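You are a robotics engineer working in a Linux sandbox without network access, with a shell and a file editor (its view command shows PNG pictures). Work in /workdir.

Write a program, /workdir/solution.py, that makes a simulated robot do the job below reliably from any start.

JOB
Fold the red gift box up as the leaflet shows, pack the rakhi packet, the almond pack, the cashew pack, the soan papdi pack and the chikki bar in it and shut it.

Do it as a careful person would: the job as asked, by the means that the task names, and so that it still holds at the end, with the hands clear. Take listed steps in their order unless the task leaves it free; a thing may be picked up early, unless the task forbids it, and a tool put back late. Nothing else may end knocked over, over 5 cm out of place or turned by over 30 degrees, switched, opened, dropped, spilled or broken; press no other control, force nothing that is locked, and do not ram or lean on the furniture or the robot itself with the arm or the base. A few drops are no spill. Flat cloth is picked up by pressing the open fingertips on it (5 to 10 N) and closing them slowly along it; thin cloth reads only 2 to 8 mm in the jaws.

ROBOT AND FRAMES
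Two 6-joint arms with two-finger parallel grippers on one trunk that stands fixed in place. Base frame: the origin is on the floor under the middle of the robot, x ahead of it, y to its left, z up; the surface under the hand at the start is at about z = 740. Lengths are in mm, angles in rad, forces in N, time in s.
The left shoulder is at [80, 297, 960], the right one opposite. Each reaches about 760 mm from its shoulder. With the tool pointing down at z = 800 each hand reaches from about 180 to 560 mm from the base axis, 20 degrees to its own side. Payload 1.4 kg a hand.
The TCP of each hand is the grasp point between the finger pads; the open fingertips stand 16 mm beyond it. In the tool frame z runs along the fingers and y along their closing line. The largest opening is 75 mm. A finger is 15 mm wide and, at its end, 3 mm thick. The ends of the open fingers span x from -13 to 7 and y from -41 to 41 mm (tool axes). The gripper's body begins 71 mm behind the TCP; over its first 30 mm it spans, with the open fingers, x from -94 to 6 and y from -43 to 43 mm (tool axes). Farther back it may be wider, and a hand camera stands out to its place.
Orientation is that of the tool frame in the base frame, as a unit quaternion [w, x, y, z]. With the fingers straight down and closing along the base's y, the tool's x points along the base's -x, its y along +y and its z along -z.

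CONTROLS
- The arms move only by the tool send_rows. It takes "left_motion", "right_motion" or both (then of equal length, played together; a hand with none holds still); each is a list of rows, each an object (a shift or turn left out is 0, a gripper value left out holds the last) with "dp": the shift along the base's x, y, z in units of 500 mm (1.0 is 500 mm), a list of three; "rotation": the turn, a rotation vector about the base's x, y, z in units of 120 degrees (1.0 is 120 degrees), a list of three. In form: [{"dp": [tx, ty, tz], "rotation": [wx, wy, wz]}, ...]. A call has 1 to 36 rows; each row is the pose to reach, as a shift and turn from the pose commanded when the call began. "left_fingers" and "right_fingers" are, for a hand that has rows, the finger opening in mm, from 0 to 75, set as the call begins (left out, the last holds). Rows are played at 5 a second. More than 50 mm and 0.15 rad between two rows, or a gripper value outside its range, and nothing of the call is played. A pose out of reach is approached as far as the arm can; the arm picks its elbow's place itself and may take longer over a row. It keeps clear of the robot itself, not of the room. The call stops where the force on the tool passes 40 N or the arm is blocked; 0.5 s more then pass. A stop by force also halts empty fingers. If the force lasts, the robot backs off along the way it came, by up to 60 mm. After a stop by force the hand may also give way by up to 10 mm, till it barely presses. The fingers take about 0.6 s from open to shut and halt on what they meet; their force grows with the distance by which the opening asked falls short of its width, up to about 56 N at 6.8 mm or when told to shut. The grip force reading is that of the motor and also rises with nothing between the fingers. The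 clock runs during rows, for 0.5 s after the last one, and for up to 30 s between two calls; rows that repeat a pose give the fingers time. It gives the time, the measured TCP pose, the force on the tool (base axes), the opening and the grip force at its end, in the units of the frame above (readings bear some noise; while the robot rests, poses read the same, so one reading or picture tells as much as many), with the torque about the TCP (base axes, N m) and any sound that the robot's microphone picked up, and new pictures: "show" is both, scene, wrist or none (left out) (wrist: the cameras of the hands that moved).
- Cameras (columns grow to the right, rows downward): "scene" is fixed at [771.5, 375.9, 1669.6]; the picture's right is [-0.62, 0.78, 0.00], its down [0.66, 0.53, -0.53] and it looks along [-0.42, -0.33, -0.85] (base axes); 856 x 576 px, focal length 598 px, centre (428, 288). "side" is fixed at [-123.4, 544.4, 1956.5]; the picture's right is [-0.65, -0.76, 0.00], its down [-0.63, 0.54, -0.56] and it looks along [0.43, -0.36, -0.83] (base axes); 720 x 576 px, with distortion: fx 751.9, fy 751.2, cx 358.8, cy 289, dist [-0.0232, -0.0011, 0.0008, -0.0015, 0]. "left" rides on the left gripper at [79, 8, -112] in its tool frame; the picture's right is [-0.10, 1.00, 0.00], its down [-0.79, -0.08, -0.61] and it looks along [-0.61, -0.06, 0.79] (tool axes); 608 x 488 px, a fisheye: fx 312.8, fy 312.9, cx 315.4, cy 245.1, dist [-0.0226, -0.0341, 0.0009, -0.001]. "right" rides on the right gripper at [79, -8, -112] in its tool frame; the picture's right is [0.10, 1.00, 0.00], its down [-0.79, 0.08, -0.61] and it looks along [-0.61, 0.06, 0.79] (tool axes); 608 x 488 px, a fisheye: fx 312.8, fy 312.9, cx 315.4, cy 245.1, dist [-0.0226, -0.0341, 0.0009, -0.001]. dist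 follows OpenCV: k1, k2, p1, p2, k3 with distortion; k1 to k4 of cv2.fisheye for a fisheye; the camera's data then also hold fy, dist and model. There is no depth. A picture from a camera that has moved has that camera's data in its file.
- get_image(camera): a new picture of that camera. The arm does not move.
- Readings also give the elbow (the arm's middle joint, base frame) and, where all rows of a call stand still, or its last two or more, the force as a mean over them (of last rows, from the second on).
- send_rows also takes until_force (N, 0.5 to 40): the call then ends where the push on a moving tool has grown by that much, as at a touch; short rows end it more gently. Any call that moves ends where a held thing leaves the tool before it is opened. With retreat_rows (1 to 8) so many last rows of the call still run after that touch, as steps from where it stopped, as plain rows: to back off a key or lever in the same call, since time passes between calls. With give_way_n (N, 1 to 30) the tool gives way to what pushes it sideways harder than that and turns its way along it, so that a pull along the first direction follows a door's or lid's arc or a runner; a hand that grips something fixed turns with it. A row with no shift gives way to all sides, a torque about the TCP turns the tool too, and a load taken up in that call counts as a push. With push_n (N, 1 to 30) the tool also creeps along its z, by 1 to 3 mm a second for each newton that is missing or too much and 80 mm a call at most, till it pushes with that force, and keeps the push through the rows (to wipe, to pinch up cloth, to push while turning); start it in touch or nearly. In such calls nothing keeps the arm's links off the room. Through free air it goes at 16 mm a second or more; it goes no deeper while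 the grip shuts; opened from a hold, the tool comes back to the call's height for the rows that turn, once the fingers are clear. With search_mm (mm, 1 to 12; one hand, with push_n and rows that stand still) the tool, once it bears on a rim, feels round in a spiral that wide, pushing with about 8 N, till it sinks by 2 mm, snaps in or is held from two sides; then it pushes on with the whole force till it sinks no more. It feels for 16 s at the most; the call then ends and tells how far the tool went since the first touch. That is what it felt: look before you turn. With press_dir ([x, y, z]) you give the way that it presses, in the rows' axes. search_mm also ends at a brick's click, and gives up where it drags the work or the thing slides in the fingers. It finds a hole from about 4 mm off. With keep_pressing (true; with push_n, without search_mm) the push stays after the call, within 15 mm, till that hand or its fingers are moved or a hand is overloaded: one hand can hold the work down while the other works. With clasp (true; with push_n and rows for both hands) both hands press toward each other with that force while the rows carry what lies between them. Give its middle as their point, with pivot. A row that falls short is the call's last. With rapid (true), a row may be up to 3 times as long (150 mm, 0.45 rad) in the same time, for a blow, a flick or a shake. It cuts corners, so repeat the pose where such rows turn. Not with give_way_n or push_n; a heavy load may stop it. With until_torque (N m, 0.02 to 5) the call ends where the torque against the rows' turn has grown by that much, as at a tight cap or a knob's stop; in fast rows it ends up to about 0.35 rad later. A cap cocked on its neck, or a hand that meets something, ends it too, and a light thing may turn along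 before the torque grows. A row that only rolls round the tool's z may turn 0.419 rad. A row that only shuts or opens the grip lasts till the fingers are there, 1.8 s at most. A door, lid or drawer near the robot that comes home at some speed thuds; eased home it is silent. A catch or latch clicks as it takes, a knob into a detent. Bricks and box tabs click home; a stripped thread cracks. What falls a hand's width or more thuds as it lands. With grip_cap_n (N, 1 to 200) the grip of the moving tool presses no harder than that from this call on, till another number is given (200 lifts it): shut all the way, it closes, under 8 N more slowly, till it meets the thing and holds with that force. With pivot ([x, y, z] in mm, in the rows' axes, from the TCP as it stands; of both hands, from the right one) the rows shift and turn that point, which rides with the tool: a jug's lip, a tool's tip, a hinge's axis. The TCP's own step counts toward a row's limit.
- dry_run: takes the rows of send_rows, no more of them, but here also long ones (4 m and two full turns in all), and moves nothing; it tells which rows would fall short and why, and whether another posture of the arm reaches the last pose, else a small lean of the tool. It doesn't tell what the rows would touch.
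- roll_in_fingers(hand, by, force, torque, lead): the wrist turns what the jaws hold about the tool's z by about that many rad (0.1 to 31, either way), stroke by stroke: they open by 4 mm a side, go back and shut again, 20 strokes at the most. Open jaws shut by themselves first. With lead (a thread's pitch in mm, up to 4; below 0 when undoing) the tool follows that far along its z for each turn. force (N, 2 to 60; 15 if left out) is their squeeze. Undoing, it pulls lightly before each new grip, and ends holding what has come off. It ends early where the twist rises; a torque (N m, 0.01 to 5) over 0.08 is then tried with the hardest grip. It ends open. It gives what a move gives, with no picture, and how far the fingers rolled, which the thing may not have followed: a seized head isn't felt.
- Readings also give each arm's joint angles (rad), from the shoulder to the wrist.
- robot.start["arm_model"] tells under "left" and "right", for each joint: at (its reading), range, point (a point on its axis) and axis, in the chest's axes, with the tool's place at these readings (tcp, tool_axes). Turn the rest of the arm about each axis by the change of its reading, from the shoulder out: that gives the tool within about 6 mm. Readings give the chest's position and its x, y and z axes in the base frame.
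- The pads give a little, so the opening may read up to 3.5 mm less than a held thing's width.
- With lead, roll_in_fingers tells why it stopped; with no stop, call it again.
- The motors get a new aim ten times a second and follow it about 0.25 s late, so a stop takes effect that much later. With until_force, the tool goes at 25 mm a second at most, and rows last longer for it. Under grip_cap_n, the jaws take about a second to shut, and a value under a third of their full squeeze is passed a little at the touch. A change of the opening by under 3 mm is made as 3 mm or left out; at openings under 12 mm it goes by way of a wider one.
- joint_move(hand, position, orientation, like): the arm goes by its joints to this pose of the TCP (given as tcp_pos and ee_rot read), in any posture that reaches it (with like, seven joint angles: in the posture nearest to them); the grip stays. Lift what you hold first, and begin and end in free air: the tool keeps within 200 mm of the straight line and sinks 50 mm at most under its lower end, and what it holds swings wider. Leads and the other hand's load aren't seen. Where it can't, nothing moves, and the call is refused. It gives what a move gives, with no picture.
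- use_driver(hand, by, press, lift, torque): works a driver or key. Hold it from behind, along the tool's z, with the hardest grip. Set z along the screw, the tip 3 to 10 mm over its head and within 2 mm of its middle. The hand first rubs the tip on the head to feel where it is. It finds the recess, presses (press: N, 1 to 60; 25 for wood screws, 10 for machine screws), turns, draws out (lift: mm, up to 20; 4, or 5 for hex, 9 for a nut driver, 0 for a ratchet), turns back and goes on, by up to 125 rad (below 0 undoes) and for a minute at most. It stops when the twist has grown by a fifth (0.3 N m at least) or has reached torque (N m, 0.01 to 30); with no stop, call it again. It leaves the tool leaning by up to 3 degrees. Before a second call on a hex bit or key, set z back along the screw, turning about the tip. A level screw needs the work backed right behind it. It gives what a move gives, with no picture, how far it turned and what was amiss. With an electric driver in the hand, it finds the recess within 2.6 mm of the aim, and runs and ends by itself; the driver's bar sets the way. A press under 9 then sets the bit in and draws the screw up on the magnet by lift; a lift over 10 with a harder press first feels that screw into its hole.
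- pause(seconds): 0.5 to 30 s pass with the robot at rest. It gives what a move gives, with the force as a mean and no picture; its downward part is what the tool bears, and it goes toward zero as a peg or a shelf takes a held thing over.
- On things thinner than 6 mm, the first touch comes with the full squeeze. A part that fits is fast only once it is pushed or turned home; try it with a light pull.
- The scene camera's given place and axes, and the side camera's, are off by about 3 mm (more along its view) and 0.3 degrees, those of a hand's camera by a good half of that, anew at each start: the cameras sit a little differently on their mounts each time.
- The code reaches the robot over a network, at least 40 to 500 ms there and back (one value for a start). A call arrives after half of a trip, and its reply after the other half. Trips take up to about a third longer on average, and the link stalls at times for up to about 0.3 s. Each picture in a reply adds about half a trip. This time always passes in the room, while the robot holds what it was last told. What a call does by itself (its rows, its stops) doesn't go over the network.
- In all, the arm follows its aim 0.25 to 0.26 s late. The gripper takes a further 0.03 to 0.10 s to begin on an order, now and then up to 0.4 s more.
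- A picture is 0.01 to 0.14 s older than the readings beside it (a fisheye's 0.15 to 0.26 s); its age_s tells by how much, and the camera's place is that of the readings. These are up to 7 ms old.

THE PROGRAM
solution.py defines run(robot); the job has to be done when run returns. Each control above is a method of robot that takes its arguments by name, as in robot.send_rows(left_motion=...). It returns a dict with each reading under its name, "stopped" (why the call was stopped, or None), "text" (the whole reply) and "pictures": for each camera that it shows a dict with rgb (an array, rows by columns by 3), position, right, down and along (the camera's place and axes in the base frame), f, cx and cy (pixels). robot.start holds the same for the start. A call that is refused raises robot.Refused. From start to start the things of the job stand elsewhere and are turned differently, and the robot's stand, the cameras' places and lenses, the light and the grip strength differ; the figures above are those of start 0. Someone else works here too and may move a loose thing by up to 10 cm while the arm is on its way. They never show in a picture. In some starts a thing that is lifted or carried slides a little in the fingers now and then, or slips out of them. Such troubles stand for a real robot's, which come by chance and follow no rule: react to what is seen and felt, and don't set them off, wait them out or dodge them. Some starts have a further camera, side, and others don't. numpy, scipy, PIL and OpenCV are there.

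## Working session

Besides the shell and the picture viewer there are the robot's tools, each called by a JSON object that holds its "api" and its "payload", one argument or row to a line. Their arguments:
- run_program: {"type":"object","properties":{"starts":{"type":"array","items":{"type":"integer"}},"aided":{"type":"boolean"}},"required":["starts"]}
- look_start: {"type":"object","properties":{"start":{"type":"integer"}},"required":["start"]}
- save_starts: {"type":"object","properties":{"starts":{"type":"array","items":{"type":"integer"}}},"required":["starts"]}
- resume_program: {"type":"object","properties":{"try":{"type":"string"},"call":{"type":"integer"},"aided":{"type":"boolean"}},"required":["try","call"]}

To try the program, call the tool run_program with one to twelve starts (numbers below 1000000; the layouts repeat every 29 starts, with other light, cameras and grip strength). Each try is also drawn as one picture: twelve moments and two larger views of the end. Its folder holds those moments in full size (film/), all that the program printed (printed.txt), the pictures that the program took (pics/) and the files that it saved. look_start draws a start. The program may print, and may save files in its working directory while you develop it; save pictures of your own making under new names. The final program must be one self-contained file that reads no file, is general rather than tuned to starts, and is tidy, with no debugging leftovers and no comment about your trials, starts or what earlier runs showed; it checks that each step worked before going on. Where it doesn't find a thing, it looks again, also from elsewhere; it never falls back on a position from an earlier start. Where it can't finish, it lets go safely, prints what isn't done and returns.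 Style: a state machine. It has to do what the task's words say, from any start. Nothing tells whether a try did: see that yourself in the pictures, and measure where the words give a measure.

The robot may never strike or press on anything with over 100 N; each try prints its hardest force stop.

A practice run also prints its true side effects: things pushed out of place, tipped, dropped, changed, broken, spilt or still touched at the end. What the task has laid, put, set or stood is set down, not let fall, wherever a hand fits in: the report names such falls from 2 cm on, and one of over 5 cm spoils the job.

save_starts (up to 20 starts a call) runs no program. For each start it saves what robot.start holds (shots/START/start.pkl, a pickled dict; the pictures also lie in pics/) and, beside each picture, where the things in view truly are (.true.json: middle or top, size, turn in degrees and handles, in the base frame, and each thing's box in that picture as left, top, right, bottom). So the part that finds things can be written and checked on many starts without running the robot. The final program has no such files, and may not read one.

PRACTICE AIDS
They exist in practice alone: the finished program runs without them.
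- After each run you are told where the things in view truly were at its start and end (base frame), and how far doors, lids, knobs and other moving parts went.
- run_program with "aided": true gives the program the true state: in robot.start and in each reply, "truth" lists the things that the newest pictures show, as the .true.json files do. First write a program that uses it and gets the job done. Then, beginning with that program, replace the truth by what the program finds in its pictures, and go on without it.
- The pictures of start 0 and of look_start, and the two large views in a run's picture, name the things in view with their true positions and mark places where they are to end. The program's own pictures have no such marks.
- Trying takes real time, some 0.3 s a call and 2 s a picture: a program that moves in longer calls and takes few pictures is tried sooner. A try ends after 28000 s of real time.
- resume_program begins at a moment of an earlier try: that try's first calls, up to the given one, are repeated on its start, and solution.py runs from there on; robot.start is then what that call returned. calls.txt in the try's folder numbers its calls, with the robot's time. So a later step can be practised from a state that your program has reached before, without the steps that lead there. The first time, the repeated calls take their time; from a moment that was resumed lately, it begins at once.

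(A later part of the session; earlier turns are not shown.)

```bash
cd /workdir/src && cat e_arms.py f_plan.py
```

```text
from d_track import *  #DEV
# ---------------------------------------------------------------- moving the arms

NO_FORCE = np.zeros(3)
SHELF = frame([40, 0, 860]), np.array([140, 415, 36])
TRUNK = frame([0, 0, 1200]), np.array([90, 150, 330])


class Trouble(Exception):
    """A step could not be done as planned."""


def load_offset(hand, q, force, tip):
    """How far the soft joints must be told beyond q for the tool point to push with that force; and its share of
    the most that the arm may trail its command."""
    T, points, axes = chain(hand, q)
    levers = np.cross(axes, place(T, tip)[..., None, :] - points)
    offset = apply(levers, force) / STIFFNESS
    return offset, np.maximum(norm(apply(flip(levers), offset)) / 140, norm(apply(flip(axes), offset)) / 0.42)


class Arm:
    """One arm, moved in true poses: its errors, friction and softness are made up for."""

    def __init__(self, rig, hand):
        self.rig, self.hand, self.tracker = rig, hand, rig.tracker
        self.reset()
        self.in_step, self.held, self.grasp = True, None, None

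    def reset(self):
        """Takes the measured pose for the commanded one, till the next rest in free air tells better."""
        self.in_step = False
        self.sent = read_pose(self.hand, self.rig.reply)
        self.aim = self.wish = self.q
        self.push, self.tip, self.lag, self.trim = NO_FORCE, TIP, np.zeros(6), np.zeros(6)

    @property
    def q(self):
        return solve_joints(self.hand, read_pose(self.hand, self.rig.reply))[0]

    @property
    def pose(self):
        return self.tracker.true_pose(self.hand, self.q)

    @property
    def goal(self):
        return self.tracker.true_pose(self.hand, self.aim)

    @property
    def opening(self):
        return self.rig.reply[self.hand + "_gripper_width"]

    @property
    def squeeze(self):
        return self.rig.reply[self.hand + "_finger_force"]

    @property
    def force(self):
        return np.array(self.rig.reply[self.hand + "_contact_force"])

    @property
    def other(self):
        return self.rig.arms[1 - HANDS.index(self.hand)]

    def balls(self, poses=None, opening=None):
        q = solve_joints(self.hand, self.pose if poses is None else poses)[0]
        burden = self.held.filling(self.grasp) if self.held else ()
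        return balls(self.hand, q, self.opening if opening is None else opening, burden)

    def rows(self, q, forces, tip):
        """The poses to tell the arm for a path of joint readings, with a push at the tool point."""
        rows, last = [], self.sent
        offset, strain = load_offset(self.hand, q, forces, tip)
        for wish in q + self.trim + offset / np.maximum(strain, 1)[:, None]:
            self.lag = np.clip(self.lag + (wish - self.wish) / 0.002, -1, 1)
            self.wish = wish
            T = chain(self.hand, np.clip(wish + self.lag * FRICTION_LAG, LOW, HIGH))[0]
            count = int(np.max(np.divide(apart(last, T), (49, 0.147)))) + 1
            rows += list(blend(last, T, np.arange(1, count + 1) / count, np.zeros(3)))
            last = T
        self.aim, self.push, self.tip = q[-1], np.broadcast_to(forces, (len(q), 3))[-1], tip
        return rows

    def drive(self, q, forces, tip, rest=1, fingers=None, cap=200, look=False):
        grip = {} if fingers is None else {self.hand + "_fingers": float(np.clip(fingers, 0, 75)), "grip_cap_n": cap}
        return self.rig.play({self: self.rows(q, forces, tip)}, rest, look, **grip)

    def glide(self, poses, forces=NO_FORCE, tip=TIP, step=30, turn=0.12, **how):
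        """Moves through true poses, the tool point going straight from one to the next."""
        poses = np.reshape(poses, (-1, 4, 4))
        path, pushes, A, a = [], [], self.goal, self.push
        for B, b in zip(poses, np.broadcast_to(forces, (len(poses), 3))):
            count = int(max(norm(place(B, tip) - place(A, tip)) / step, apart(A, B)[1] / turn, norm(b - a) / (3 if norm(b) > norm(a) else 6))) + 1
            t = np.arange(1, count + 1) / count
            path.append(blend(A, B, t, tip))
            pushes.append(a + t[:, None] * (b - a))
            A, a = B, b
        return self.drive(self.tracker.joints(self.hand, np.concatenate(path))[0], np.concatenate(pushes), tip, **how)

    def stay(self, rest=1, **how):
        return self.drive(self.aim[None], self.push, self.tip, rest, **how)

    def settle(self, within=2.0, tries=2):
        """Takes out what the arm, in free air, has come to rest off its goal."""
        for _ in range(tries):
            log("   settle", self.hand, place(self.pose, self.tip) - place(self.goal, self.tip), deg(self.q - self.aim))  #DEV
            if norm(place(self.pose, self.tip) - place(self.goal, self.tip)) < within:
                return
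            miss = self.aim - self.q
            self.trim = self.trim + np.clip(miss, -0.02, 0.02) * (abs(miss) > 0.0025)
            self.stay(0)

    def approach(self, pose, tip=TIP):
        """Takes a close look from a pose just clear of the work, and comes to rest there exactly."""
        self.glide(pose, tip=tip, step=20, look=True)
        self.rig.verify()
        self.settle()

    def rise(self, by=70, **how):
        return self.glide(shifted(self.goal, Z * by), rest=int("look" in how), **how)

    def room(self, poses, opening, boxes=None, tips=True, table=TABLE):
        """For each pose, the least gap (mm) between this arm and the table or the boxes."""
        centres, radii = self.balls(poses, opening)
        gap = (centres[..., TIP_BALLS:, 2] - radii[TIP_BALLS:]).min(-1) - table + 4
        if not tips:
            centres, radii = centres[..., TIP_BALLS:, :], radii[TIP_BALLS:]
        return np.minimum(gap, box_gap(centres, radii, self.rig.solids() if boxes is None else boxes))

    def gap_to(self, poses, opening, others):
        """For each pose, the least gap between this arm and the given balls."""
        (centres, radii), (far, far_radii) = self.balls(poses, opening), others
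        far_radii = np.broadcast_to(far_radii, far.shape[:-1]).ravel()
        gaps = (cdist(centres.reshape(-1, 3), far.reshape(-1, 3)) - far_radii).min(1)
        return (gaps.reshape(centres.shape[:-1]) - radii).min(-1)

    def parking(self):
        side = SIDE[self.hand]
        return frame([310, 310 * side, 930], DOWN)

    def route(self, target, opening, start=None, others=None):
        """Joint postures that lead to the target without touching anything, or None."""
        start = self.goal if start is None else start
        others = others or self.other.balls()

        def gaps(q):
            T = self.tracker.true_pose(self.hand, q)
            low = T[:, 2, 3] - TABLE - 20
            return np.minimum.reduce([self.room(T, opening), self.gap_to(T, opening, others) - 10, low])

        ends = np.array([start, target])
        stops = [ends, self.parking()[None]] + [shifted(ends, Z * up + way) for up, way in DETOURS[self.hand]]
        nodes, margins = self.tracker.joints(self.hand, np.concatenate(stops))
        room = gaps(nodes)
        usable = [i for i in range(1, len(nodes)) if i == 1 or (margins[i] > 0.03 and room[i] > 12)]
        queue, reached = [(0.0, 0.0, [0])], set()
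        while queue:
            _, spent, path = heapq.heappop(queue)
            i = path[-1]
            if i in reached:
                continue
            if len(path) > 1:
                a, b = nodes[path[-2]], nodes[i]
                t = np.linspace(0, 1, int(abs(b - a).max() / 0.05) + 3)
                needed = np.minimum(12, np.minimum(room[path[-2]] - 2 + 60 * t, room[i] - 2 + 60 * (1 - t)))
                if (gaps(a + (b - a) * t[:, None]) < needed).any():
                    continue
            if i == 1:
                return nodes[path]
            reached.add(i)
            for j in usable:
                cost = spent + norm(nodes[j] - nodes[i]) + 0.2
                heapq.heappush(queue, (cost + norm(nodes[1] - nodes[j]), cost, path + [j]))
        return None

    def follow(self, nodes, **how):
        """Runs through joint postures at the pace that the rows allow."""
        path = []
        for a, b in zip(nodes, nodes[1:]):
            T = chain(self.hand, np.linspace(a, b, 9))[0]
            count = int(8 * max(np.max(np.divide(apart(A, B), (40, 0.135))) for A, B in zip(T, T[1:]))) + 1
            path.append(np.linspace(a, b, count + 1)[1:])
        self.trim = np.zeros(6)
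        if not self.drive(np.concatenate(path), NO_FORCE, TIP, **how):
            raise Trouble(f"the {self.hand} arm was stopped on its way")

    def regain(self):
        """After a stop or a row that fell short: lifts the hand clear and learns where it is commanded to be."""
        for _ in range(4):
            if self.in_step:
                return
            if self.room(self.pose, self.opening) < 8 or self.pose[2, 3] < TABLE + 35 or norm(self.force) > 9:
                self.rise(30)
                continue
            self.stay(2)
            wanted, got = chain(self.hand, self.aim)[0], read_pose(self.hand, self.rig.reply)
            log("resync", self.hand, got[:3, 3] - wanted[:3, 3])  #DEV
            self.sent = frame(self.sent[:3, 3] + got[:3, 3] - wanted[:3, 3],
                              self.sent[:3, :3] @ wanted[:3, :3].T @ got[:3, :3])
            self.aim, self.in_step = self.q, True
            self.wish = self.aim + self.trim

    def release(self):
        """Stops pushing, sets down or lets go what the fingers hold, and lifts the hand clear."""
        if self.held and self.squeeze > 3 and self.opening > self.held.size[1] - 7:
            drop = np.linspace(0, self.held.pose[2, 3] - self.held.size[2] / 2 - TABLE + 8, 20)
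            self.rig.play({self: list(shifted(self.sent, -Z * drop[:, None]))}, until_force=5)
            self.reset()
        width, self.held = self.opening + 12 * (self.squeeze > 2.5 and self.opening > 1), None
        self.glide(self.pose if self.push.any() else self.goal, rest=2, fingers=width)
        if self.goal[2, 3] < TABLE + 110:
            self.glide(shifted(self.goal, Z * (TABLE + 120 - self.goal[2, 3])), step=15)

    def travel(self, target, opening=None, **how):
        """Goes to a pose in free air, sending the other arm away if it is in the way."""
        self.regain()
        width = self.opening if opening is None else max(opening, self.opening)
        nodes = self.route(target, width) if self.gap_to(target, width, self.other.balls()) > 6 else None
        if nodes is None and not self.other.push.any():
            self.other.park()
            nodes = self.route(target, width)
        if nodes is None:
            raise Trouble(f"no free way for the {self.hand} arm")
        self.follow(nodes, **{"rest": 0, "fingers": opening, **how})

    def park(self):
        self.regain()
        if apart(self.goal, self.parking())[0] > 30:
            nodes = self.route(self.parking(), self.opening)
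            if nodes is None:
                raise Trouble(f"the {self.hand} arm cannot withdraw")
            self.follow(nodes, rest=0)


DETOURS = {hand: [(up, np.array([x, y * SIDE[hand], 0])) for up in (60, 130) for x, y in
                  ((0, 0), (-70, 0), (70, 0), (0, 100), (-60, 200), (60, 100))] for hand in HANDS}


def agreement(views):
    """The share of the carton's edges that the views show where they are expected."""
    return (sum(view.found for view in views) + 4) / (sum(view.expected for view in views) + 4)


class Rig:
    """The robot, what it knows of the scene, and the calls between the two."""

    def __init__(self, robot):
        self.robot, self.reply = robot, robot.start
        self.tracker, self.tracking = Tracker(), False
        self.arms = [Arm(self, hand) for hand in HANDS]
        self.packs, self.furniture, self.table_edge = {}, {"shelf": SHELF, "trunk": TRUNK}, None
        self.fixed_cameras = ["scene"] + ["side"] * ("side" in robot.start["pictures"])
        self.views = [self.view(name, picture) for name, picture in robot.start["pictures"].items()]
        self.clicks = 0

    def call(self, control, **order):
        reply = control(**order)
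        self.reply = {**self.reply, **reply}
        self.clicks += reply.get("text", "").count("click")
        record(self, order, reply)  #DEV
        for arm in self.arms:
            if arm.held:
                arm.held.pose = arm.pose @ arm.grasp
        for name, picture in (reply.get("pictures") or {}).items():
            self.views = self.views[-11:] + [self.view(name, picture)]
            if self.tracking:
                self.see(self.views[-1])
        return reply

    def play(self, paths, rest=1, look=False, **order):
        """Plays each arm's rows together and rests; tells whether they ran to their end."""
        count = max(len(rows) for rows in paths.values()) + rest
        for first in range(0, count, 36):
            for arm, rows in paths.items():
                part = np.array(rows + rows[-1:] * (count - len(rows)))[first:first + 36]
                shifts = (part[:, :3, 3] - arm.sent[:3, 3]) / 500
                turns = rotvec(part[:, :3, :3] @ arm.sent[:3, :3].T) / rad(120)
                order[arm.hand + "_motion"] = [{"dp": s.tolist(), "rotation": t.tolist()} for s, t in zip(shifts, turns)]
                arm.sent = part[-1]
            if look and first + 36 >= count:
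                order["show"] = "wrist"
            reply, order = self.call(self.robot.send_rows, **order), {}
            if "out of reach" in reply["text"] or reply["stopped"]: log("STOP", reply["stopped"], [l[:200] for l in reply["text"].split("\n") if "reach" in l])  #DEV
            for arm in paths:
                arm.in_step &= "out of reach" not in reply["text"]
                if reply["stopped"]:
                    arm.reset()
            if reply["stopped"]:
                return False
        return True

    def view(self, name, picture):
        view = View(name, picture)
        view.postures = {arm.hand: (arm.q, arm.opening) for arm in self.arms}
        view.q = view.postures[name][0] if name in HANDS else None
        self.tracker.aim(view)
        return view

    def see(self, view):
        """Lets a picture correct what is known, unless it does not show the carton about as expected."""
        before, fits = self.tracker.snapshot(), []
        for slip in (0, 9):
            self.tracker.loosen(slip, 0)
            view.found, view.expected = self.tracker.see(view, self.hidden)
            fits.append((agreement([view]) - slip / 70, view.found, view.expected, self.tracker.snapshot()))
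            self.tracker.restore(before)
            if agreement([view]) > 0.7:
                break
        share, view.found, view.expected, after = max(fits, key=lambda fit: fit[0])
        self.tracker.restore(after if share > 0.55 and view.expected else before)
        self.tracker.aim(view)
        for pack in self.packs.values():
            if pack.seat is not None:
                pack.pose = self.tracker.box @ pack.seat
        seen(self, view)  #DEV

    def snap(self, *hands):
        """New pictures from the fixed cameras and from these hands."""
        names = [*self.fixed_cameras, *hands]
        for name in names:
            self.call(self.robot.get_image, camera=name)
        return self.views[-len(names):]

    def verify(self):
        """Makes sure that the carton lies as it is thought to, by the newest picture and if need be by more."""
        newest = self.views[-1:]
        if agreement(newest) < 0.68 and agreement(newest + self.snap()) < 0.66:
            raise Trouble("the carton does not lie as expected")

    def hidden(self, view, points, skip=()):
        """Which points the view cannot show for the arms, the furniture or the packs."""
        rows = []
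        for hand, (q, opening) in view.postures.items():
            tool = view.tool if hand == view.name else self.tracker.true_pose(hand, q)
            centres, radii = balls(hand, solve_joints(hand, tool)[0], opening)
            keep = norm(centres - view.eye) > radii + 12
            rows.append(np.c_[centres, radii + (4 if hand == view.name else 8)][keep])
        boxes = self.solids(NAMES + ["trunk", "wall", *skip])
        boxes += [arm.held.box for arm in self.arms if arm.held and arm.held.name not in skip]
        rows, flat = np.vstack(rows), points.reshape(-1, 3)
        hidden = ~view.shows(view.project(flat), 2)
        hidden[~hidden] = view.behind(flat[~hidden], rows[:, :3], rows[:, 3], [(T, half + 4) for T, half in boxes])
        return hidden.reshape(points.shape[:-1])

    def solids(self, skip=()):
        """Boxes (pose, half size) that the arms must not touch."""
        held = [arm.held for arm in self.arms]
        boxes = [pack.box for name, pack in self.packs.items() if name not in skip and pack not in held]
        panels = panel_boxes(self.tracker.frames(), [name for name in NAMES if name not in skip])
        boxes += [(T, half) for T, half in panels if T[2, 3] + abs(T[2, :3]) @ half > TABLE + 9]
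        return boxes + [box for name, box in self.furniture.items() if name not in skip]

    def origin(self, name):
        """The frame of a crease, of a pack, of the box or of the room."""
        if name in FOLDS:
            return self.tracker.frames()[PANELS[name].parent] @ PANELS[name].crease
        return self.tracker.box if name == "box" else np.eye(4) if name == "room" else self.packs[name].pose


from e_arms import *  #DEV
# ---------------------------------------------------------------- planning a step


class Way:
    """Key poses of a hand, the first clear of the work; the tool point that works, a cost and further details."""

    def __init__(self, poses, tip, cost=0.0, **details):
        self.poses, self.tip, self.cost = np.array(poses), tip, cost
        self.__dict__.update(details)


class Step:
    """The ways to do a step, in the frame that is named as its origin.

    touches: what the hand may come near; helper: the other hand's step; force: the push down at the second key pose;
    support: how far from the table's edge the work must stay; swept: boxes that moving card passes through.
    """

    def __init__(self, title, origin, ways, opening, touches=(), helper=None, force=0, support=-np.inf, swept=()):
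        self.title, self.origin, self.ways, self.opening, self.touches = title, origin, ways, opening, touches
        self.helper, self.force, self.support, self.swept = helper, force, support, swept
        self.poses, self.tips, self.costs = (np.array([getattr(w, k) for w in ways]) for k in ("poses", "tip", "cost"))


class Plan:
    """A way, given to an arm."""

    def __init__(self, arm, step, way, score, told):
        self.arm, self.step, self.opening, self.score, self.told = arm, step, step.opening, score, told
        self.__dict__.update(way.__dict__)

    def at(self, poses):
        return self.arm.rig.origin(self.step.origin) @ np.array(poses)

    def hover(self):
        return self.at(self.poses[0])


def lowest_corner(R, across=0.0):
    """The point of a fingertip that is lowest when the tool has these axes."""
    return np.array([0.5 - 5.5 * np.clip(R[2, 0] / 0.15, -1, 1), across, 16])


def upright_axes(headings, tilts):
    return [about(Z, a) @ DOWN @ about(Y, b) for a in rad(headings) for b in rad(tilts)]


def hold_step(spots, force, swept=(), path=np.eye(4)[None]):
    """Pressing the card down at one of the spots (x, y, cost), while the carton goes along a path of poses."""
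    ways = []
    for R, (x, y, cost) in product(upright_axes(np.arange(0, 360, 20), [-30, -15, 12, 28]), spots):
        tip = lowest_corner(R)
        hover, down = frame([(x, y, CARD + 55), (x, y, CARD)], R, tip)
        ways.append(Way([hover, *(path @ down), *(path[1:][-1:] @ hover)], tip, cost))
    return Step("hold the card down", "box", ways, 50, force=force, support=35, swept=swept)


class Planner:
    """Finds which hand can do a step, and how, and brings the hands there."""

    def __init__(self, rig):
        self.rig, self.tracker, self.arms = rig, rig.tracker, rig.arms

    def rank(self, step, arm):
        """The arm's plans that are within its reach and touch nothing else, the best first."""
        origin = self.rig.origin(step.origin)
        poses = origin @ step.poses
        q, margin = self.tracker.joints(arm.hand, poses)
        offset, strain = load_offset(arm.hand, q[:, 1], -Z * step.force, step.tips)
        margin = np.minimum(margin.min(1), np.minimum(q[:, 1] + offset - LOW, HIGH - q[:, 1] - offset).min(1))
        inland = place(poses[:, 1:], step.tips[:, None])[..., 0].min(1) - self.rig.table_edge
        i = np.flatnonzero((margin > 0.02) & (strain < 1.2) & (inland > step.support))
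        boxes = self.rig.solids(step.touches) + [(origin @ T, half) for T, half in step.swept]
        room = arm.room(poses[i], step.opening, boxes, tips=not set(step.touches) & set(NAMES)).min(1)
        told = chain(arm.hand, q[i, 1] + offset[i])[0]  # the robot keeps its command clear of itself
        body = arm.room(told, step.opening, [SHELF], table=0)
        score = 4 * np.minimum(margin[i], 0.25) + np.minimum(room, 14) / 14 - step.costs[i] - strain[i]
        score -= 0.08 * norm(q[i, 0] - arm.aim) + np.maximum(14 - body, 0) / 4
        return [Plan(arm, step, step.ways[i[k]], score[k], told[k]) for k in np.argsort(-score) if room[k] > 2]

    def choose(self, step):
        """The best plan for the step and the helping hand's plan that goes with it; or None."""
        pairs = []
        for arm in self.arms:
            plans = self.rank(step, arm)[:12]
            if not step.helper:
                pairs += [(plan.score, plan, None) for plan in plans[:1]]
                continue
            helps = self.rank(step.helper, arm.other) if plans else []
            scores = np.array([help.score for help in helps])
            poses = np.array([[*help.at(help.poses), help.told] for help in helps])
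            found = 0
            for plan in plans if helps else ():
                gap = arm.other.gap_to(poses, step.helper.opening, arm.balls(plan.at(plan.poses), step.opening)).min(1)
                score = plan.score + scores + np.minimum(gap, 40) / 12 - 99 * (gap < 10)
                if gap.max() >= 10:
                    pairs.append((score.max(), plan, helps[score.argmax()]))
                    helps[score.argmax()].gap = gap[score.argmax()]  #DEV
                    found += 1
                if found == 3:
                    break
        return max(pairs, key=lambda pair: pair[0])[1:] if pairs else None

    def take_up(self, step):
        """Brings the hands over their work, and one that holds the card down onto it; returns their plans."""
        pair = self.choose(step)
        if pair is None:
            raise OutOfReach(step)
        plan, helper = pair
        arm, other = plan.arm, plan.arm.other
        note(step.title, "", plan, helper)  #DEV
        arm.regain()
        other.regain()
        if not helper:
            if arm.gap_to(plan.at(plan.poses), plan.opening, other.balls()).min() < 30:
                other.park()
            arm.travel(plan.hover(), plan.opening, rest=1, look=True)
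            self.rig.verify()
            return pair
        first, second = helper, plan
        if other.gap_to(helper.hover(), 75, arm.balls()) < arm.gap_to(plan.hover(), 75, other.balls()):
            first, second = plan, helper
        first.arm.travel(first.hover(), first.opening)
        nodes = second.arm.route(second.hover(), 75)
        if nodes is None:
            first.arm.park()
            second.arm.travel(second.hover(), second.opening)
            second, nodes = first, first.arm.route(first.hover(), 75)
        if nodes is None:
            raise Trouble("the arms are in each other's way")
        second.arm.follow(nodes, rest=1, fingers=second.opening, look=True)
        self.rig.verify()
        if helper.step.force:
            self.press(helper)
        return pair

    def press(self, plan):
        down, force = plan.at(plan.poses[1]), plan.step.force
        if not plan.arm.glide([shifted(down, Z * 12), down, down], [NO_FORCE, NO_FORCE, -Z * force], plan.tip, 15, rest=0):
            raise Trouble("the pressing hand was stopped")
        log("  press", plan.arm.hand, force, plan.arm.force)  #DEV
        if plan.arm.force[2] < force * 0.6 - 7:
            raise Trouble("the pressing hand does not bear on the card")

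    def let_go(self, plan, **how):
        arm = plan.arm
        arm.glide([arm.goal, shifted(arm.goal, Z * 10), shifted(arm.goal, Z * 60)], tip=plan.tip, **{"rest": 0, **how})


class OutOfReach(Trouble):
    def __init__(self, step):
        super().__init__("the hands cannot get there to " + step.title)
        self.step = step
```

```bash
cd /workdir/src && cat g_steps.py h_fold.py
```

```text
from f_plan import *  #DEV
# ---------------------------------------------------------------- ways to work the card
# A crease's frame has x toward the panel's free edge as it lies flat, y along the crease and z up.

ALONG = {"side": (-58, 0, 58), "wing": (-22, 22), "flap": (-50, 0, 50), "inner": (-18, 18)}
TILTS = rad([-24, -12, 0, 12, 24])
LID, LID_RAISED = family("back"), rad(75)


def stance(lean, side, tilt=0.0):
    """Tool axes that close across a crease, leaning out over it and tilted along it."""
    z = np.array([-np.sin(lean), 0, -np.cos(lean)])
    y = side * np.array([-np.cos(lean), 0, np.sin(lean)])
    return np.c_[np.cross(y, z), y, z] @ about(Y, tilt)


def radial(a):
    return np.stack([np.cos(a), 0 * a, np.sin(a)], -1)


def some(rows, count):
    return rows[np.linspace(0, len(rows) - 1, count).round().astype(int)]


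def holding(hinge):
    """The other hand's step while that crease is bent."""
    if hinge == "front":
        return hold_step([(x, y, 0) for x in (-35, 0, 35) for y in (25, 50)], 20)
    if hinge == "flap":
        return hold_step([(x, y, 0) for x in (-35, 0, 35) for y in (-20, 30, 60)], 14)
    s = np.sign(PANELS[hinge].crease[0, 3])
    rows, force = ((-62, 0, 62), 24) if "side" in hinge else ((120, 165, 215, 270), 18)
    return hold_step([(-s * x, y, abs(x - 20) / 100 + (y == 120) / 2) for x in (-25, 5, 35) for y in rows], force)


def pry_step(name):
    length = PANELS[name].length
    level = np.arcsin(CARD / (length + 10))
    keys = [((6, 0, 45), level), ((6, 0, 0), level), ((-18, 0, 42), -0.7)]
    ways = []
    for side, tilt, along in product((1, -1), TILTS, ALONG[name.rstrip("+-")]):
        outer = lowest_corner(stance(0, side, tilt), -side * (length + 19) / 2)
        edge = np.array([length, along, -CARD / 2])
        poses = [frame(edge + by, stance(lean, side, tilt), outer) for by, lean in keys]
        ways.append(Way(poses, outer, abs(along) / 300 + 4 * abs(tilt), side=side, tilt=tilt, level=level))
    return Step("pry up the " + name, name, ways, length + 19, family(name), force=20, support=-4)


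def sweep(edge, hinge, rest, last, lean, overhangs):
    """The fingertip's way and push that carry an edge round a crease, from where it rests up to the angle last."""
    first, radius = np.arctan2(edge[2], edge[0]), norm(edge)
    a = np.linspace(first, first + last - rest, int((last - rest) * radius / (5 if radius < 80 else 10)) + 2)
    depth = np.minimum(max(edge[2] + CARD / 2, 9 if overhangs else 4) + 8 * (a - first), 12.5 if radius < 80 else 16)
    points = radius * radial(a) - depth[:, None] * radial(np.maximum(a, np.pi / 2 - lean))
    turning = crease_moment(hinge, a - first + rest, rest) / norm(points)
    grip = np.clip(2 - (a + lean - rad(10)) / rad(35), 0, 1) * (4 if radius < 80 else 2.5)
    return points, turning[:, None] * radial(a + np.pi / 2) - grip[:, None] * radial(a)


def fold_step(name, hinge, edge, rest, last, overhangs):
    ways = []
    for lean in rad([10, 1]):
        points = sweep(edge, hinge, rest, last, lean, overhangs)[0]
        points = np.vstack([points[0] + (8, 0, 50), points[0] + X * 12, some(points, 6)])
        for side, tilt, along in product((1, -1), rad([-30, -15, 0, 15, 30]), ALONG[name.rstrip("+-")]):
            R = stance(lean, side, tilt)
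            tip = lowest_corner(R, -side * 37.5)
            ways.append(Way(frame(points + Y * along, R, tip), tip, abs(along) / 200 + abs(tilt) / 2 + (lean < 0.1),
                            R=R, along=along, lean=lean))
    return Step("fold the " + hinge, hinge, ways, 75, family(hinge), holding(hinge))


def ear_sweep(name, angle, headings, lean, tilt):
    """The tool's poses, its working point and its push round an ear's crease, in the box's frame."""
    s, e = np.sign(PANELS[name].crease[:2, 3])
    a = np.linspace(angle - rad(17), rad(160), int((rad(177) - angle) / rad(10)) + 2)
    turns = np.linspace(*headings, len(a))
    points = 44 * np.c_[-np.sin(a), np.cos(a), 0 * a]
    face = np.array([np.cos(turns[0]), np.sin(turns[0]), 0])
    points[0] += face * max(60 * np.sin(turns[0] - angle) + 13 - points[0] @ face, 0)  # the whole finger clears the ear
    points = (points + (103, 83.3, 11)) * (s, e, 1)
    turns = (s < 0) * np.pi + s * e * turns
    tip = np.array([6, -s * e * 37.5, 16])
    pushes = np.c_[-s * np.cos(a), -e * np.sin(a), 0 * a] * np.clip(0.3 + (a - angle) / 2.5, 0, 1.4)[:, None]
    return frame(points, about(Z, turns) @ stance(lean, s * e, tilt), tip), tip, pushes


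def ear_step(name, angle):
    ways = []
    for first, last, tilt, lean in product(rad([-35, -18, 0]), rad([0, 20, 40]), rad([0, 14, 28]), rad([10, 1])):
        poses, tip, _ = ear_sweep(name, angle, (first, last), lean, tilt)
        keys = [shifted(poses[0], Z * 62), *some(poses, 6), shifted(poses[max(len(poses) - 10, 0)], Z * 62)]
        ways.append(Way(keys, tip, abs(first - min(angle, 0)) + abs(last - 0.45) + abs(tilt - 0.2) + (lean < 0.1) / 2,
                        style=((first, last), lean, tilt)))
    spots = [(x, y, 0) for x in (-40, 0, 40) for y in ((40, 115, 170) if "fore" in name else (-40, -110))]
    return Step("fold the ear " + name, "box", ways, 75, [name] + family(PANELS[name].parent), hold_step(spots, 16))


def pinch_step(name, angle, alongs, height):
    """Closing the fingers on a standing panel, so that it stands at that angle."""
    ways = []
    for side, tilt, along in product((1, -1), TILTS, alongs):
        R = stance(np.pi / 2 - angle, side, tilt)
        tip, point = lowest_corner(R), height * radial(np.array(angle)) + Y * along
        ways.append(Way(frame([point + Z * (68 - height), point], R, tip), tip, abs(tilt) + abs(along) / 200))
    return Step("pinch the " + name, name, ways, 56, [name])


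def slide_step(move):
    """Sliding the flat blank under the fingertips of both hands; move is its new pose in its present frame."""
    path = blend(np.eye(4), move, np.linspace(0, 1, 3), np.zeros(3))
    step, step.helper = (hold_step([(x, y, abs(x) / 150 + abs(y - rows[0]) / 150) for x in (-60, 0, 60) for y in rows], 8,
                                   path=path) for rows in ((-60, -115, -5), (215, 165, 110, 270)))
    step.title = "slide the blank"
    return step


def drag_step(angles, move):
    """Sliding the carton by a standing side."""
    ways, path = [], blend(np.eye(4), move, np.linspace(0, 1, 4), np.zeros(3))
    for name in [name for name in ("side+", "side-") if angles[name] > rad(55)]:
        crease = panel_frames(np.eye(4), angles)["floor"] @ PANELS[name].crease
        for way in pinch_step(name, max(angles[name], rad(84)), (-30, 0, 30), 12).ways:
            hover, pinch = crease @ way.poses
            ways.append(Way([hover, *(path @ pinch), path[-1] @ hover], way.tip, way.cost, name=name))
    return Step("slide the carton", "box", ways, 56, NAMES)


def tuck_sweep(edge):
    """The way and push of the finger's back that take the front strip up and over, in the front crease's frame."""
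    a, b = np.linspace(min(np.arctan2(edge[2], edge[0]), 1.5), np.pi / 2, 8), rad(np.linspace(100, 175, 9))
    radius = min(norm(edge), 110)
    over = Z * WALL + np.linspace(radius - 13 - WALL, 54, 9)[:, None] * radial(b)
    return (np.vstack([radius * radial(a) - 13 * Z, over]),
            np.vstack([1.5 * radial(a + np.pi / 2), np.linspace(2, 3.5, 9)[:, None] * radial(b + np.pi / 2)]))


def tuck_step(edge):
    points, ways = tuck_sweep(edge)[0], []
    keys = np.vstack([points[0] + (18, 0, 45), points[0] + X * 18, some(points, 5), (-30, 0, 13)])
    for side, tilt in product((1, -1), TILTS):
        R = stance(rad(14), side, tilt)
        tip = lowest_corner(R, side * 30)
        ways.append(Way(frame(keys, R, tip), tip, abs(tilt), R=R, side=side, tilt=tilt))
    holder = hold_step([(x, y, 0) for x in (-20, 0, 20) for y in (45, 58)], 18)
    return Step("tuck in the front", "front", ways, 60, family("front") + ["fore+", "fore-"], holder)


def click_step():
    """Pressing on the top of the front wall with the shut fingers."""
    ways = []
    for side, tilt, along in product((1, -1), TILTS, (-25, 0, 25)):
        R = stance(0, side, tilt)
        tip = lowest_corner(R)
        ways.append(Way(frame([(-4, along, WALL + 14), (-4, along, WALL + 2)], R, tip), tip, abs(tilt) + abs(along) / 100))
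    return Step("click the tabs home", "front", ways, 0, family("front") + ["fore+", "fore-"], force=27)


def lid_states(angles, totals):
    """The carton's frames as the lid is pushed up through those angles to the table; the back wall goes first."""
    states, now = [], angles["back"] + angles["lid"]
    for total in totals:
        back = min(angles["back"] + 0.88 * (total - now), rad(89))
        states.append(panel_frames(np.eye(4), {**angles, "back": back, "lid": total - back}))
    return states


def hold_under_lid(states):
    swept = [box for frames in states for box in panel_boxes(frames, LID)]
    return hold_step([(x, y, 0) for x in (-30, 0, 30) for y in (-15, -40)], 14, swept)


def lift_step(angles):
    """Raising the lid by one of its standing wings, which pivots a little between the fingers."""
    totals = np.linspace(angles["back"] + angles["lid"], LID_RAISED, 9)
    states, ways = lid_states(angles, totals), []
    for name, s in (("wing+", 1), ("wing-", -1)):
        creases = np.array([frames["lid"] @ PANELS[name].crease for frames in states])
        for way in pinch_step(name, angles[name], (s * 15,), 22).ways:
            poses = creases @ way.poses[1]
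            slip = about(Y, -0.5 * (totals - totals[0]) * np.sign(poses[0, 0, 1]))
            poses = frame(place(poses, way.tip), poses[:, :3, :3] @ slip, way.tip)
            if poses[0, 1, 0] > 0:  # the fingers' broad side faces away from the flap
                ways.append(Way([creases[0] @ way.poses[0], *poses], way.tip, abs(poses[0, 1, 2] + 0.2)))
    return Step("fold the back wall up", "box", ways, 40, ["lid", "wing+", "wing-"], hold_under_lid(states))


def swing_step(title, angles, last, helper=None):
    """Pushing the lid over from behind with the tips of the shut fingers."""
    now, ways = angles["back"] + angles["lid"], []
    totals = np.linspace(now, last, int((last - now) / rad(8)) + 2)
    states = lid_states(angles, totals)
    lids = np.array([frames["lid"] @ PANELS["back"].crease for frames in states])
    turn = PANELS["back"].crease[:3, :3]
    for lean, side, tilt, along in product(rad([40, 28]), (1, -1), TILTS, (-30, 0, 30)):
        R = turn @ stance(lean, side, tilt)
        tip = lowest_corner(R, side * 3)
        rim = np.maximum(totals, np.pi / 2 - lean + rad(10))
        depth = np.interp(totals, rad([60, 125]), [20, 55])  # sliding down the upright lid keeps the tray on the table
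        points = place(lids, (216, along, -CARD / 2)) - depth[:, None] * radial(rim) @ turn.T
        points[:, 2] = np.maximum(points[:, 2], 6)
        clear = points[0] + Y * 22
        ways.append(Way(frame([clear - 45 * R[:, 2], clear, *points], R, tip), tip,
                        abs(tilt) + abs(along) / 100 + (lean < 0.6) * (now < 0.8),
                        pushes=np.interp(totals, rad([15, 100, 145, 165]), [0, 1.3, 1.8, 4])[:, None] * radial(totals + np.pi / 2) @ turn.T))
    return Step(title, "box", ways, 0, LID, helper or hold_under_lid(states))


def guide_step():
    """Fingers astride the front wall: they hold the carton, and the back of one leads the flap in behind the wall."""
    ways, lean = [], rad(26)
    for side, tilt, along in product((1, -1), TILTS, (-30, 0, 30)):
        R, astride = stance(lean, side, tilt), np.array([-4.8, along, 44])
        tip, out = lowest_corner(R), radial(np.pi / 2 - lean)
        ways.append(Way(frame([astride + 24 * out, astride, astride + 55 * out], R, tip), tip, abs(tilt) + abs(along) / 100))
    return Step("guide the flap", "front", ways, 30, family("front") + ["fore+", "fore-"])


from g_steps import *  #DEV
# ---------------------------------------------------------------- working the card


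class Folder(Planner):
    """The steps that move and bend the carton."""

    def edge(self, name, hinge):
        """The lower corner of a panel's free edge, in the frame of the crease that is to bend."""
        panel = PANELS[name]
        point = place(self.tracker.frames()[name] @ panel.crease, (panel.length, 0, -CARD / 2))
        return local(self.rig.origin(hinge), point) * (1, 0, 1)

    def overhangs(self, name):
        """Whether a finger can get under the panel's edge beside the table."""
        along = np.array(ALONG[name.rstrip("+-")])
        edge = place(self.rig.origin(name), PANELS[name].length * X + along[:, None] * Y)
        return edge[:, 0].max() < self.rig.table_edge - 10

    def slide(self, target):
        """Presses both hands on the blank and slides it to a pose."""
        move = np.linalg.inv(self.tracker.box) @ target
        plans = self.take_up(slide_step(move))
        self.press(plans[0])
        count = int(norm(move[:3, 3]) / 12 + abs(heading_of(move)) / 0.06) + 3
        path, paths = self.tracker.box @ blend(np.eye(4), move, np.linspace(0, 1, count), np.zeros(3)), {}
        for plan in plans:
            poses = path @ plan.poses[1]
            pushes = (0.45 * unit(np.gradient(place(poses, plan.tip), axis=0)) - Z) * plan.step.force
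            paths[plan.arm] = plan.arm.rows(self.tracker.joints(plan.arm.hand, poses)[0], pushes, plan.tip)
        grips = [local(self.tracker.box, place(plan.arm.pose, plan.tip)) for plan in plans]
        self.rig.play(paths)
        for plan in plans: note("slid", "floor", plan.arm)  #DEV
        ends = [place(plan.arm.pose, plan.tip) for plan in plans]
        heading = np.arctan2(*(ends[1] - ends[0])[1::-1]) - np.arctan2(*(grips[1] - grips[0])[1::-1])
        moved = frame(np.mean(ends, 0), about(Z, heading), np.mean(grips, 0))
        self.tracker.assume([0, 1, 2], [*moved[:2, 3], heading], [8, 8, 0.05])
        log("predicted", self.tracker.x[:2], deg(self.tracker.x[2]))  #DEV
        self.let_go(plans[0])
        self.let_go(plans[1], rest=1, look=True)

    def drag(self, target):
        """Pinches a standing side and slides the carton to a pose."""
        start = self.tracker.box
        plan = self.take_up(drag_step(self.tracker.angles, np.linalg.inv(start) @ target))[0]
        arm, poses = plan.arm, plan.at(plan.poses)
        arm.approach(poses[0], plan.tip)
        arm.glide(plan.at(plan.poses[1]), tip=plan.tip, step=15, rest=0)
        arm.stay(4, fingers=0, cap=20)
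        note("pinch", plan.name, arm, plan.tip)  #DEV
        grasp = np.linalg.inv(self.tracker.box) @ arm.pose
        arm.glide(poses[2:-1], tip=plan.tip, step=16, turn=0.07)
        arm.settle()
        note("dragged", "floor", arm)  #DEV
        arm.stay(2, fingers=30)
        moved = arm.pose @ np.linalg.inv(grasp)
        self.tracker.assume([0, 1, 2], [*moved[:2, 3], heading_of(moved)], [6, 6, 0.07])
        self.tracker.assume_fold(plan.name, self.tracker.angles[plan.name], rad(6))
        log("predicted", self.tracker.x[:2], deg(self.tracker.x[2]))  #DEV
        arm.rise(75, look=True)

    def pry(self, name):
        """Lifts the edge of a flat panel: one finger holds its parent down, the other nips the edge; the hand leans in."""
        plan = self.take_up(pry_step(name))[0]
        arm, outer, length = plan.arm, plan.tip, PANELS[name].length
        middle, inner = outer * (1, 0, 1), outer * (1, -(length + 5) / plan.opening, 1)
        arm.approach(plan.at(shifted(plan.poses[1], Z * 12)), middle)
        arm.glide(plan.at([plan.poses[1]] * 2), [NO_FORCE, -Z * 9], middle, step=6, rest=0)
        note("land", name, arm, outer)  #DEV
        arm.stay(2, fingers=length + 7)
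        pivot = np.append(local(self.rig.origin(name), place(arm.pose, inner))[:2], CARD / 2)

        def leaning(leans):
            return plan.at([frame(pivot, stance(plan.level - lean, plan.side, plan.tilt), inner) for lean in leans])

        arm.glide(leaning([0]), -Z * 24, inner * (1, 0.7, 1), rest=0)
        arm.stay(2, fingers=length - 4, cap=13)
        note("nip", name, arm, outer * (1, arm.opening / plan.opening, 1))  #DEV
        reached = 0.0
        for leans in rad(np.linspace(2.5, 38, 21)).reshape(3, -1):
            if arm.squeeze < 2.5 or arm.opening < length - 2 or not arm.glide(leaning(leans), -Z * 24, inner, rest=0):
                break
            reached = leans[-1] * (1.15 if arm.squeeze > 2.5 else 0.85)
            note(f"lean {deg(reached):.0f}", name, arm, inner)  #DEV
        arm.glide(arm.goal, tip=inner, rest=0, fingers=arm.opening + 6)
        self.tracker.loosen(4)
        for panel, share in (("top", 0.45), ("inner", 0.55)) if name == "inner" else ((name, 1),):
            self.tracker.assume_fold(panel, max(self.tracker.angles[panel], rest_angle(reached * share)), rad(4))
        arm.glide([shifted(arm.goal, Z * 25), plan.at(shifted(plan.poses[0], -X * 15))], look=True)

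    def fold(self, name, hinge, last):
        """Hooks a fingerpad under a lifted edge and carries it round, while the other hand holds the carton."""
        overhangs = self.overhangs(name)
        plan, holder = self.take_up(fold_step(name, hinge, self.edge(name, hinge), self.tracker.angles[hinge], last,
                                              overhangs))
        arm = plan.arm

        def poses(points):
            return plan.at(frame(points + Y * plan.along, plan.R, plan.tip))

        arm.approach(plan.at(shifted(plan.poses[1], Z * 14 * (not overhangs))), plan.tip)
        points, forces = sweep(self.edge(name, hinge), hinge, self.tracker.angles[hinge], last, plan.lean, overhangs)
        forces = forces @ self.rig.origin(hinge)[:3, :3].T
        on_table = -Z * 2.5 * (points[0, 2] < 2 and not overhangs)
        arm.glide(poses(points[0] + [X * 12, X * 4, 0 * X]), [on_table, on_table, forces[0] + on_table], plan.tip,
                  step=6, rest=0)
        note("hook", hinge, arm, plan.tip)  #DEV
        for part in np.array_split(np.arange(len(points)), 2):  #DEV
            arm.glide(poses(points[part]), forces[part], plan.tip, rest=0); note("sweep", hinge, arm, plan.tip)  #DEV
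        #FIN arm.glide(poses(points), forces, plan.tip, rest=0)
        if last > rad(150):
            arm.glide(poses(points[-1] - Z * 3), forces[-1] - Z * (0 if "side" in name else 5), plan.tip, rest=0)
            note("more", hinge, arm, plan.tip)  #DEV
        rest = max(rest_angle(last) + rad(5), self.tracker.angles[hinge])
        turned = np.unwrap(np.arctan2(points[:, 2], points[:, 0]))
        back = np.flatnonzero(turned > turned[-1] - (last - rest) - rad(14))[::-2]
        away = points[back[-1]] * 1.1 + X * 5
        easing = np.minimum(np.linspace(0.8, 0, len(back)), 4 / norm(forces[back]))[:, None] * forces[back]
        arm.glide(poses(np.vstack([points[back], away, away + Z * 35])), [*easing, NO_FORCE, NO_FORCE], plan.tip, rest=0)
        self.tracker.loosen(1)
        self.tracker.assume_fold(hinge, rest, rad(6))
        if "side" in name:
            for ear in family(name)[1:]:
                self.tracker.assume_fold(ear, -rad(33), rad(10))
        self.let_go(holder)
        arm.rise(20, look=True)

    def fold_ear(self, name):
        """Sweeps a finger round an ear's crease, low down so that the side keeps its angle, till the ear stays in."""
        plan, holder = self.take_up(ear_step(name, self.tracker.angles[name]))
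        arm = plan.arm
        arm.approach(plan.hover(), plan.tip)
        poses, tip, forces = ear_sweep(name, self.tracker.angles[name], *plan.style)
        poses, forces = plan.at(poses), forces @ self.tracker.box[:3, :3].T
        arm.glide(poses[0], tip=tip, step=15, rest=0)
        note("down", name, arm, None)  #DEV
        for part in np.array_split(np.arange(len(poses)), 2):  #DEV
            arm.glide(poses[part], forces[part], tip, step=14, turn=0.14, rest=0); note("sweep", name, arm, None)  #DEV
        #FIN arm.glide(poses, forces, tip, step=14, turn=0.14, rest=0)
        back = poses[:-12:-2]
        arm.glide([*back, shifted(back[-1], Z * 65)], tip=tip, rest=0)
        side = PANELS[name].parent
        self.tracker.loosen(1)
        self.tracker.assume_fold(name, rad(87), rad(6))
        self.tracker.assume_fold(side, self.tracker.angles[side] - rad(4), rad(5))
        self.let_go(holder)
        arm.stay(look=True)

    def straighten(self, name, angle):
        """Pinches a standing panel, which leaves it parallel to the fingers."""
        plan = self.take_up(pinch_step(name, angle, (-22, 0, 22), 12))[0]
        arm = plan.arm
        arm.glide(plan.at(plan.poses[1]), tip=plan.tip, step=15, rest=0)
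        arm.stay(4, fingers=0, cap=12)
        note("pinch", name, arm, plan.tip)  #DEV
        arm.stay(1, fingers=30)
        self.tracker.loosen(3)
        self.tracker.assume_fold(name, angle - rad(2), rad(4))
        arm.rise(75, look=True)

    def tuck(self):
        """Pushes the raised front strip up, over and down, and closes the fingers on the double wall."""
        plan, holder = self.take_up(tuck_step(self.edge("inner", "front")))
        arm = plan.arm
        arm.approach(plan.at(plan.poses[1]), plan.tip)
        points, forces = tuck_sweep(self.edge("inner", "front"))
        forces = forces @ self.rig.origin("front")[:3, :3].T
        for part in np.array_split(np.arange(len(points)), 3):  #DEV
            arm.glide(plan.at(frame(points[part], plan.R, plan.tip)), forces[part], plan.tip, step=10, rest=0); note("sweep", "front", arm, plan.tip)  #DEV
        #FIN arm.glide(plan.at(frame(points, plan.R, plan.tip)), forces, plan.tip, step=10, rest=0)

        def move(point, lean, opening, push, **how):
            R = stance(lean, plan.side, plan.tilt)
            tip = lowest_corner(R, plan.side * opening / 2)
            arm.glide(plan.at(frame(point, R, tip)), push * Z, tip, step=5, turn=0.06, **{"rest": 0, **how})
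            note("down", "front", arm, tip)  #DEV

        opening = plan.opening
        for down in rad([18, 34, 47, 58, 66]):
            point = np.array([-7, 0, 52.5]) + 48 * radial(np.pi + down)
            move(point, rad(14) * max(1 - down / 0.8, 0), 3 - point[0], -4, fingers=opening, cap=25)
            opening = 3 - point[0]
        arm.stay(3, fingers=0, cap=30)
        note("nip", "front", arm, plan.tip * (1, arm.opening / plan.opening, 1))  #DEV
        self.let_go(holder)
        holder.arm.glide(shifted(holder.arm.goal, self.tracker.box[:3, 1] * 70 + Z * 20), rest=0)
        for lean in rad([-7, -14, -20]):
            move((1 - arm.opening, 0, 10), lean, arm.opening, -6, fingers=0, rest=1)
            if arm.opening < 10.8:
                break
        move((-8, 0, 10), -rad(3), 9.6, -6, rest=1)
        move((-8, 0, 8), 0, 9.6, -8, fingers=0, cap=8, rest=3)
        move((-8, 0, 6), 0, 9.6, -12, rest=2)
        move((-18, 0, 12), 0, 30, 0, fingers=30, rest=2)
        self.tracker.loosen(4, rad(3))
        for name in ("front", "top", "inner", "fore+", "fore-", "side+", "side-"):
            self.tracker.assume_fold(name, np.pi / 2, rad(4))
        arm.rise(105, look=True)

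    def click(self):
        """Presses on the front wall, so that its tabs click into the floor."""
        plan = self.take_up(click_step())[0]
        plan.arm.approach(plan.hover(), plan.tip)
        self.press(plan)
        note("click", "front", plan.arm, plan.tip)  #DEV
        self.let_go(plan, rest=1, look=True)

    def lift_lid(self):
        """Takes the lid by a standing wing and raises it, which bends the back wall up."""
        plan, holder = self.take_up(lift_step(self.tracker.angles))
        arm = plan.arm
        arm.approach(plan.hover(), plan.tip)
        arm.glide(plan.at(plan.poses[1]), tip=plan.tip, step=15, rest=0)
        arm.stay(4, fingers=0, cap=10)
        note("pinch", "back", arm, plan.tip)  #DEV
        arm.glide(plan.at(plan.poses[2:]), Z * 0.8, plan.tip, step=15, turn=0.08, rest=0)
        note("lifted", "back", arm, plan.tip)  #DEV
        arm.glide(plan.at(plan.poses[:4:-1]), tip=plan.tip, step=20, rest=0)
        arm.stay(2, fingers=40)
        self.tracker.loosen(1.5, rad(2))
        self.tracker.assume_fold("back", rad(15), rad(4))
        arm.glide(arm.goal @ frame(-Z * 60), look=True)
        self.let_go(holder)

    def shut(self):
        """Swings the lid down while a finger of the other hand leads its flap in, and presses it home."""
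        plan, guide = self.take_up(swing_step("shut the lid", self.tracker.angles, rad(180), guide_step()))
        arm, turn = plan.arm, self.tracker.box[:3, :3].T
        guide.arm.approach(guide.hover(), guide.tip)
        guide.arm.glide(guide.at(guide.poses[1]), tip=guide.tip, step=10)
        guide.arm.settle()
        guide.arm.stay(fingers=19)
        note("astride", "front", guide.arm, guide.tip)  #DEV
        arm.glide(plan.at(plan.poses[1]), tip=plan.tip, rest=0)
        poses, pushes = plan.at(plan.poses[2:]), plan.pushes @ turn
        for part in np.split(np.arange(len(poses) - 1), [-12, -10, -8, -6, -4, -3, -2, -1]):  #DEV
            arm.glide(poses[part], pushes[part], plan.tip, step=12, rest=0); note("swing", "back", arm, plan.tip)  #DEV
        #FIN arm.glide(poses[:-1], pushes[:-1], plan.tip, step=12, rest=0)
        note("in", "front", guide.arm, guide.tip)  #DEV
        guide.arm.glide(guide.at(guide.poses[2]), tip=guide.tip, step=12, rest=0, fingers=24)
        note("out", "back", arm, plan.tip)  #DEV
        arm.glide([poses[-1]] * 2, [-Z * 4, -Z * 12], plan.tip, step=6, rest=2)
        note("home", "back", arm, plan.tip)  #DEV
        for name in LID:
            self.tracker.assume_fold(name, np.pi / 2, rad(4))
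        self.tracker.loosen(4)
        self.let_go(plan, rest=1, look=True)
        note("free", "back", arm, plan.tip)  #DEV
```

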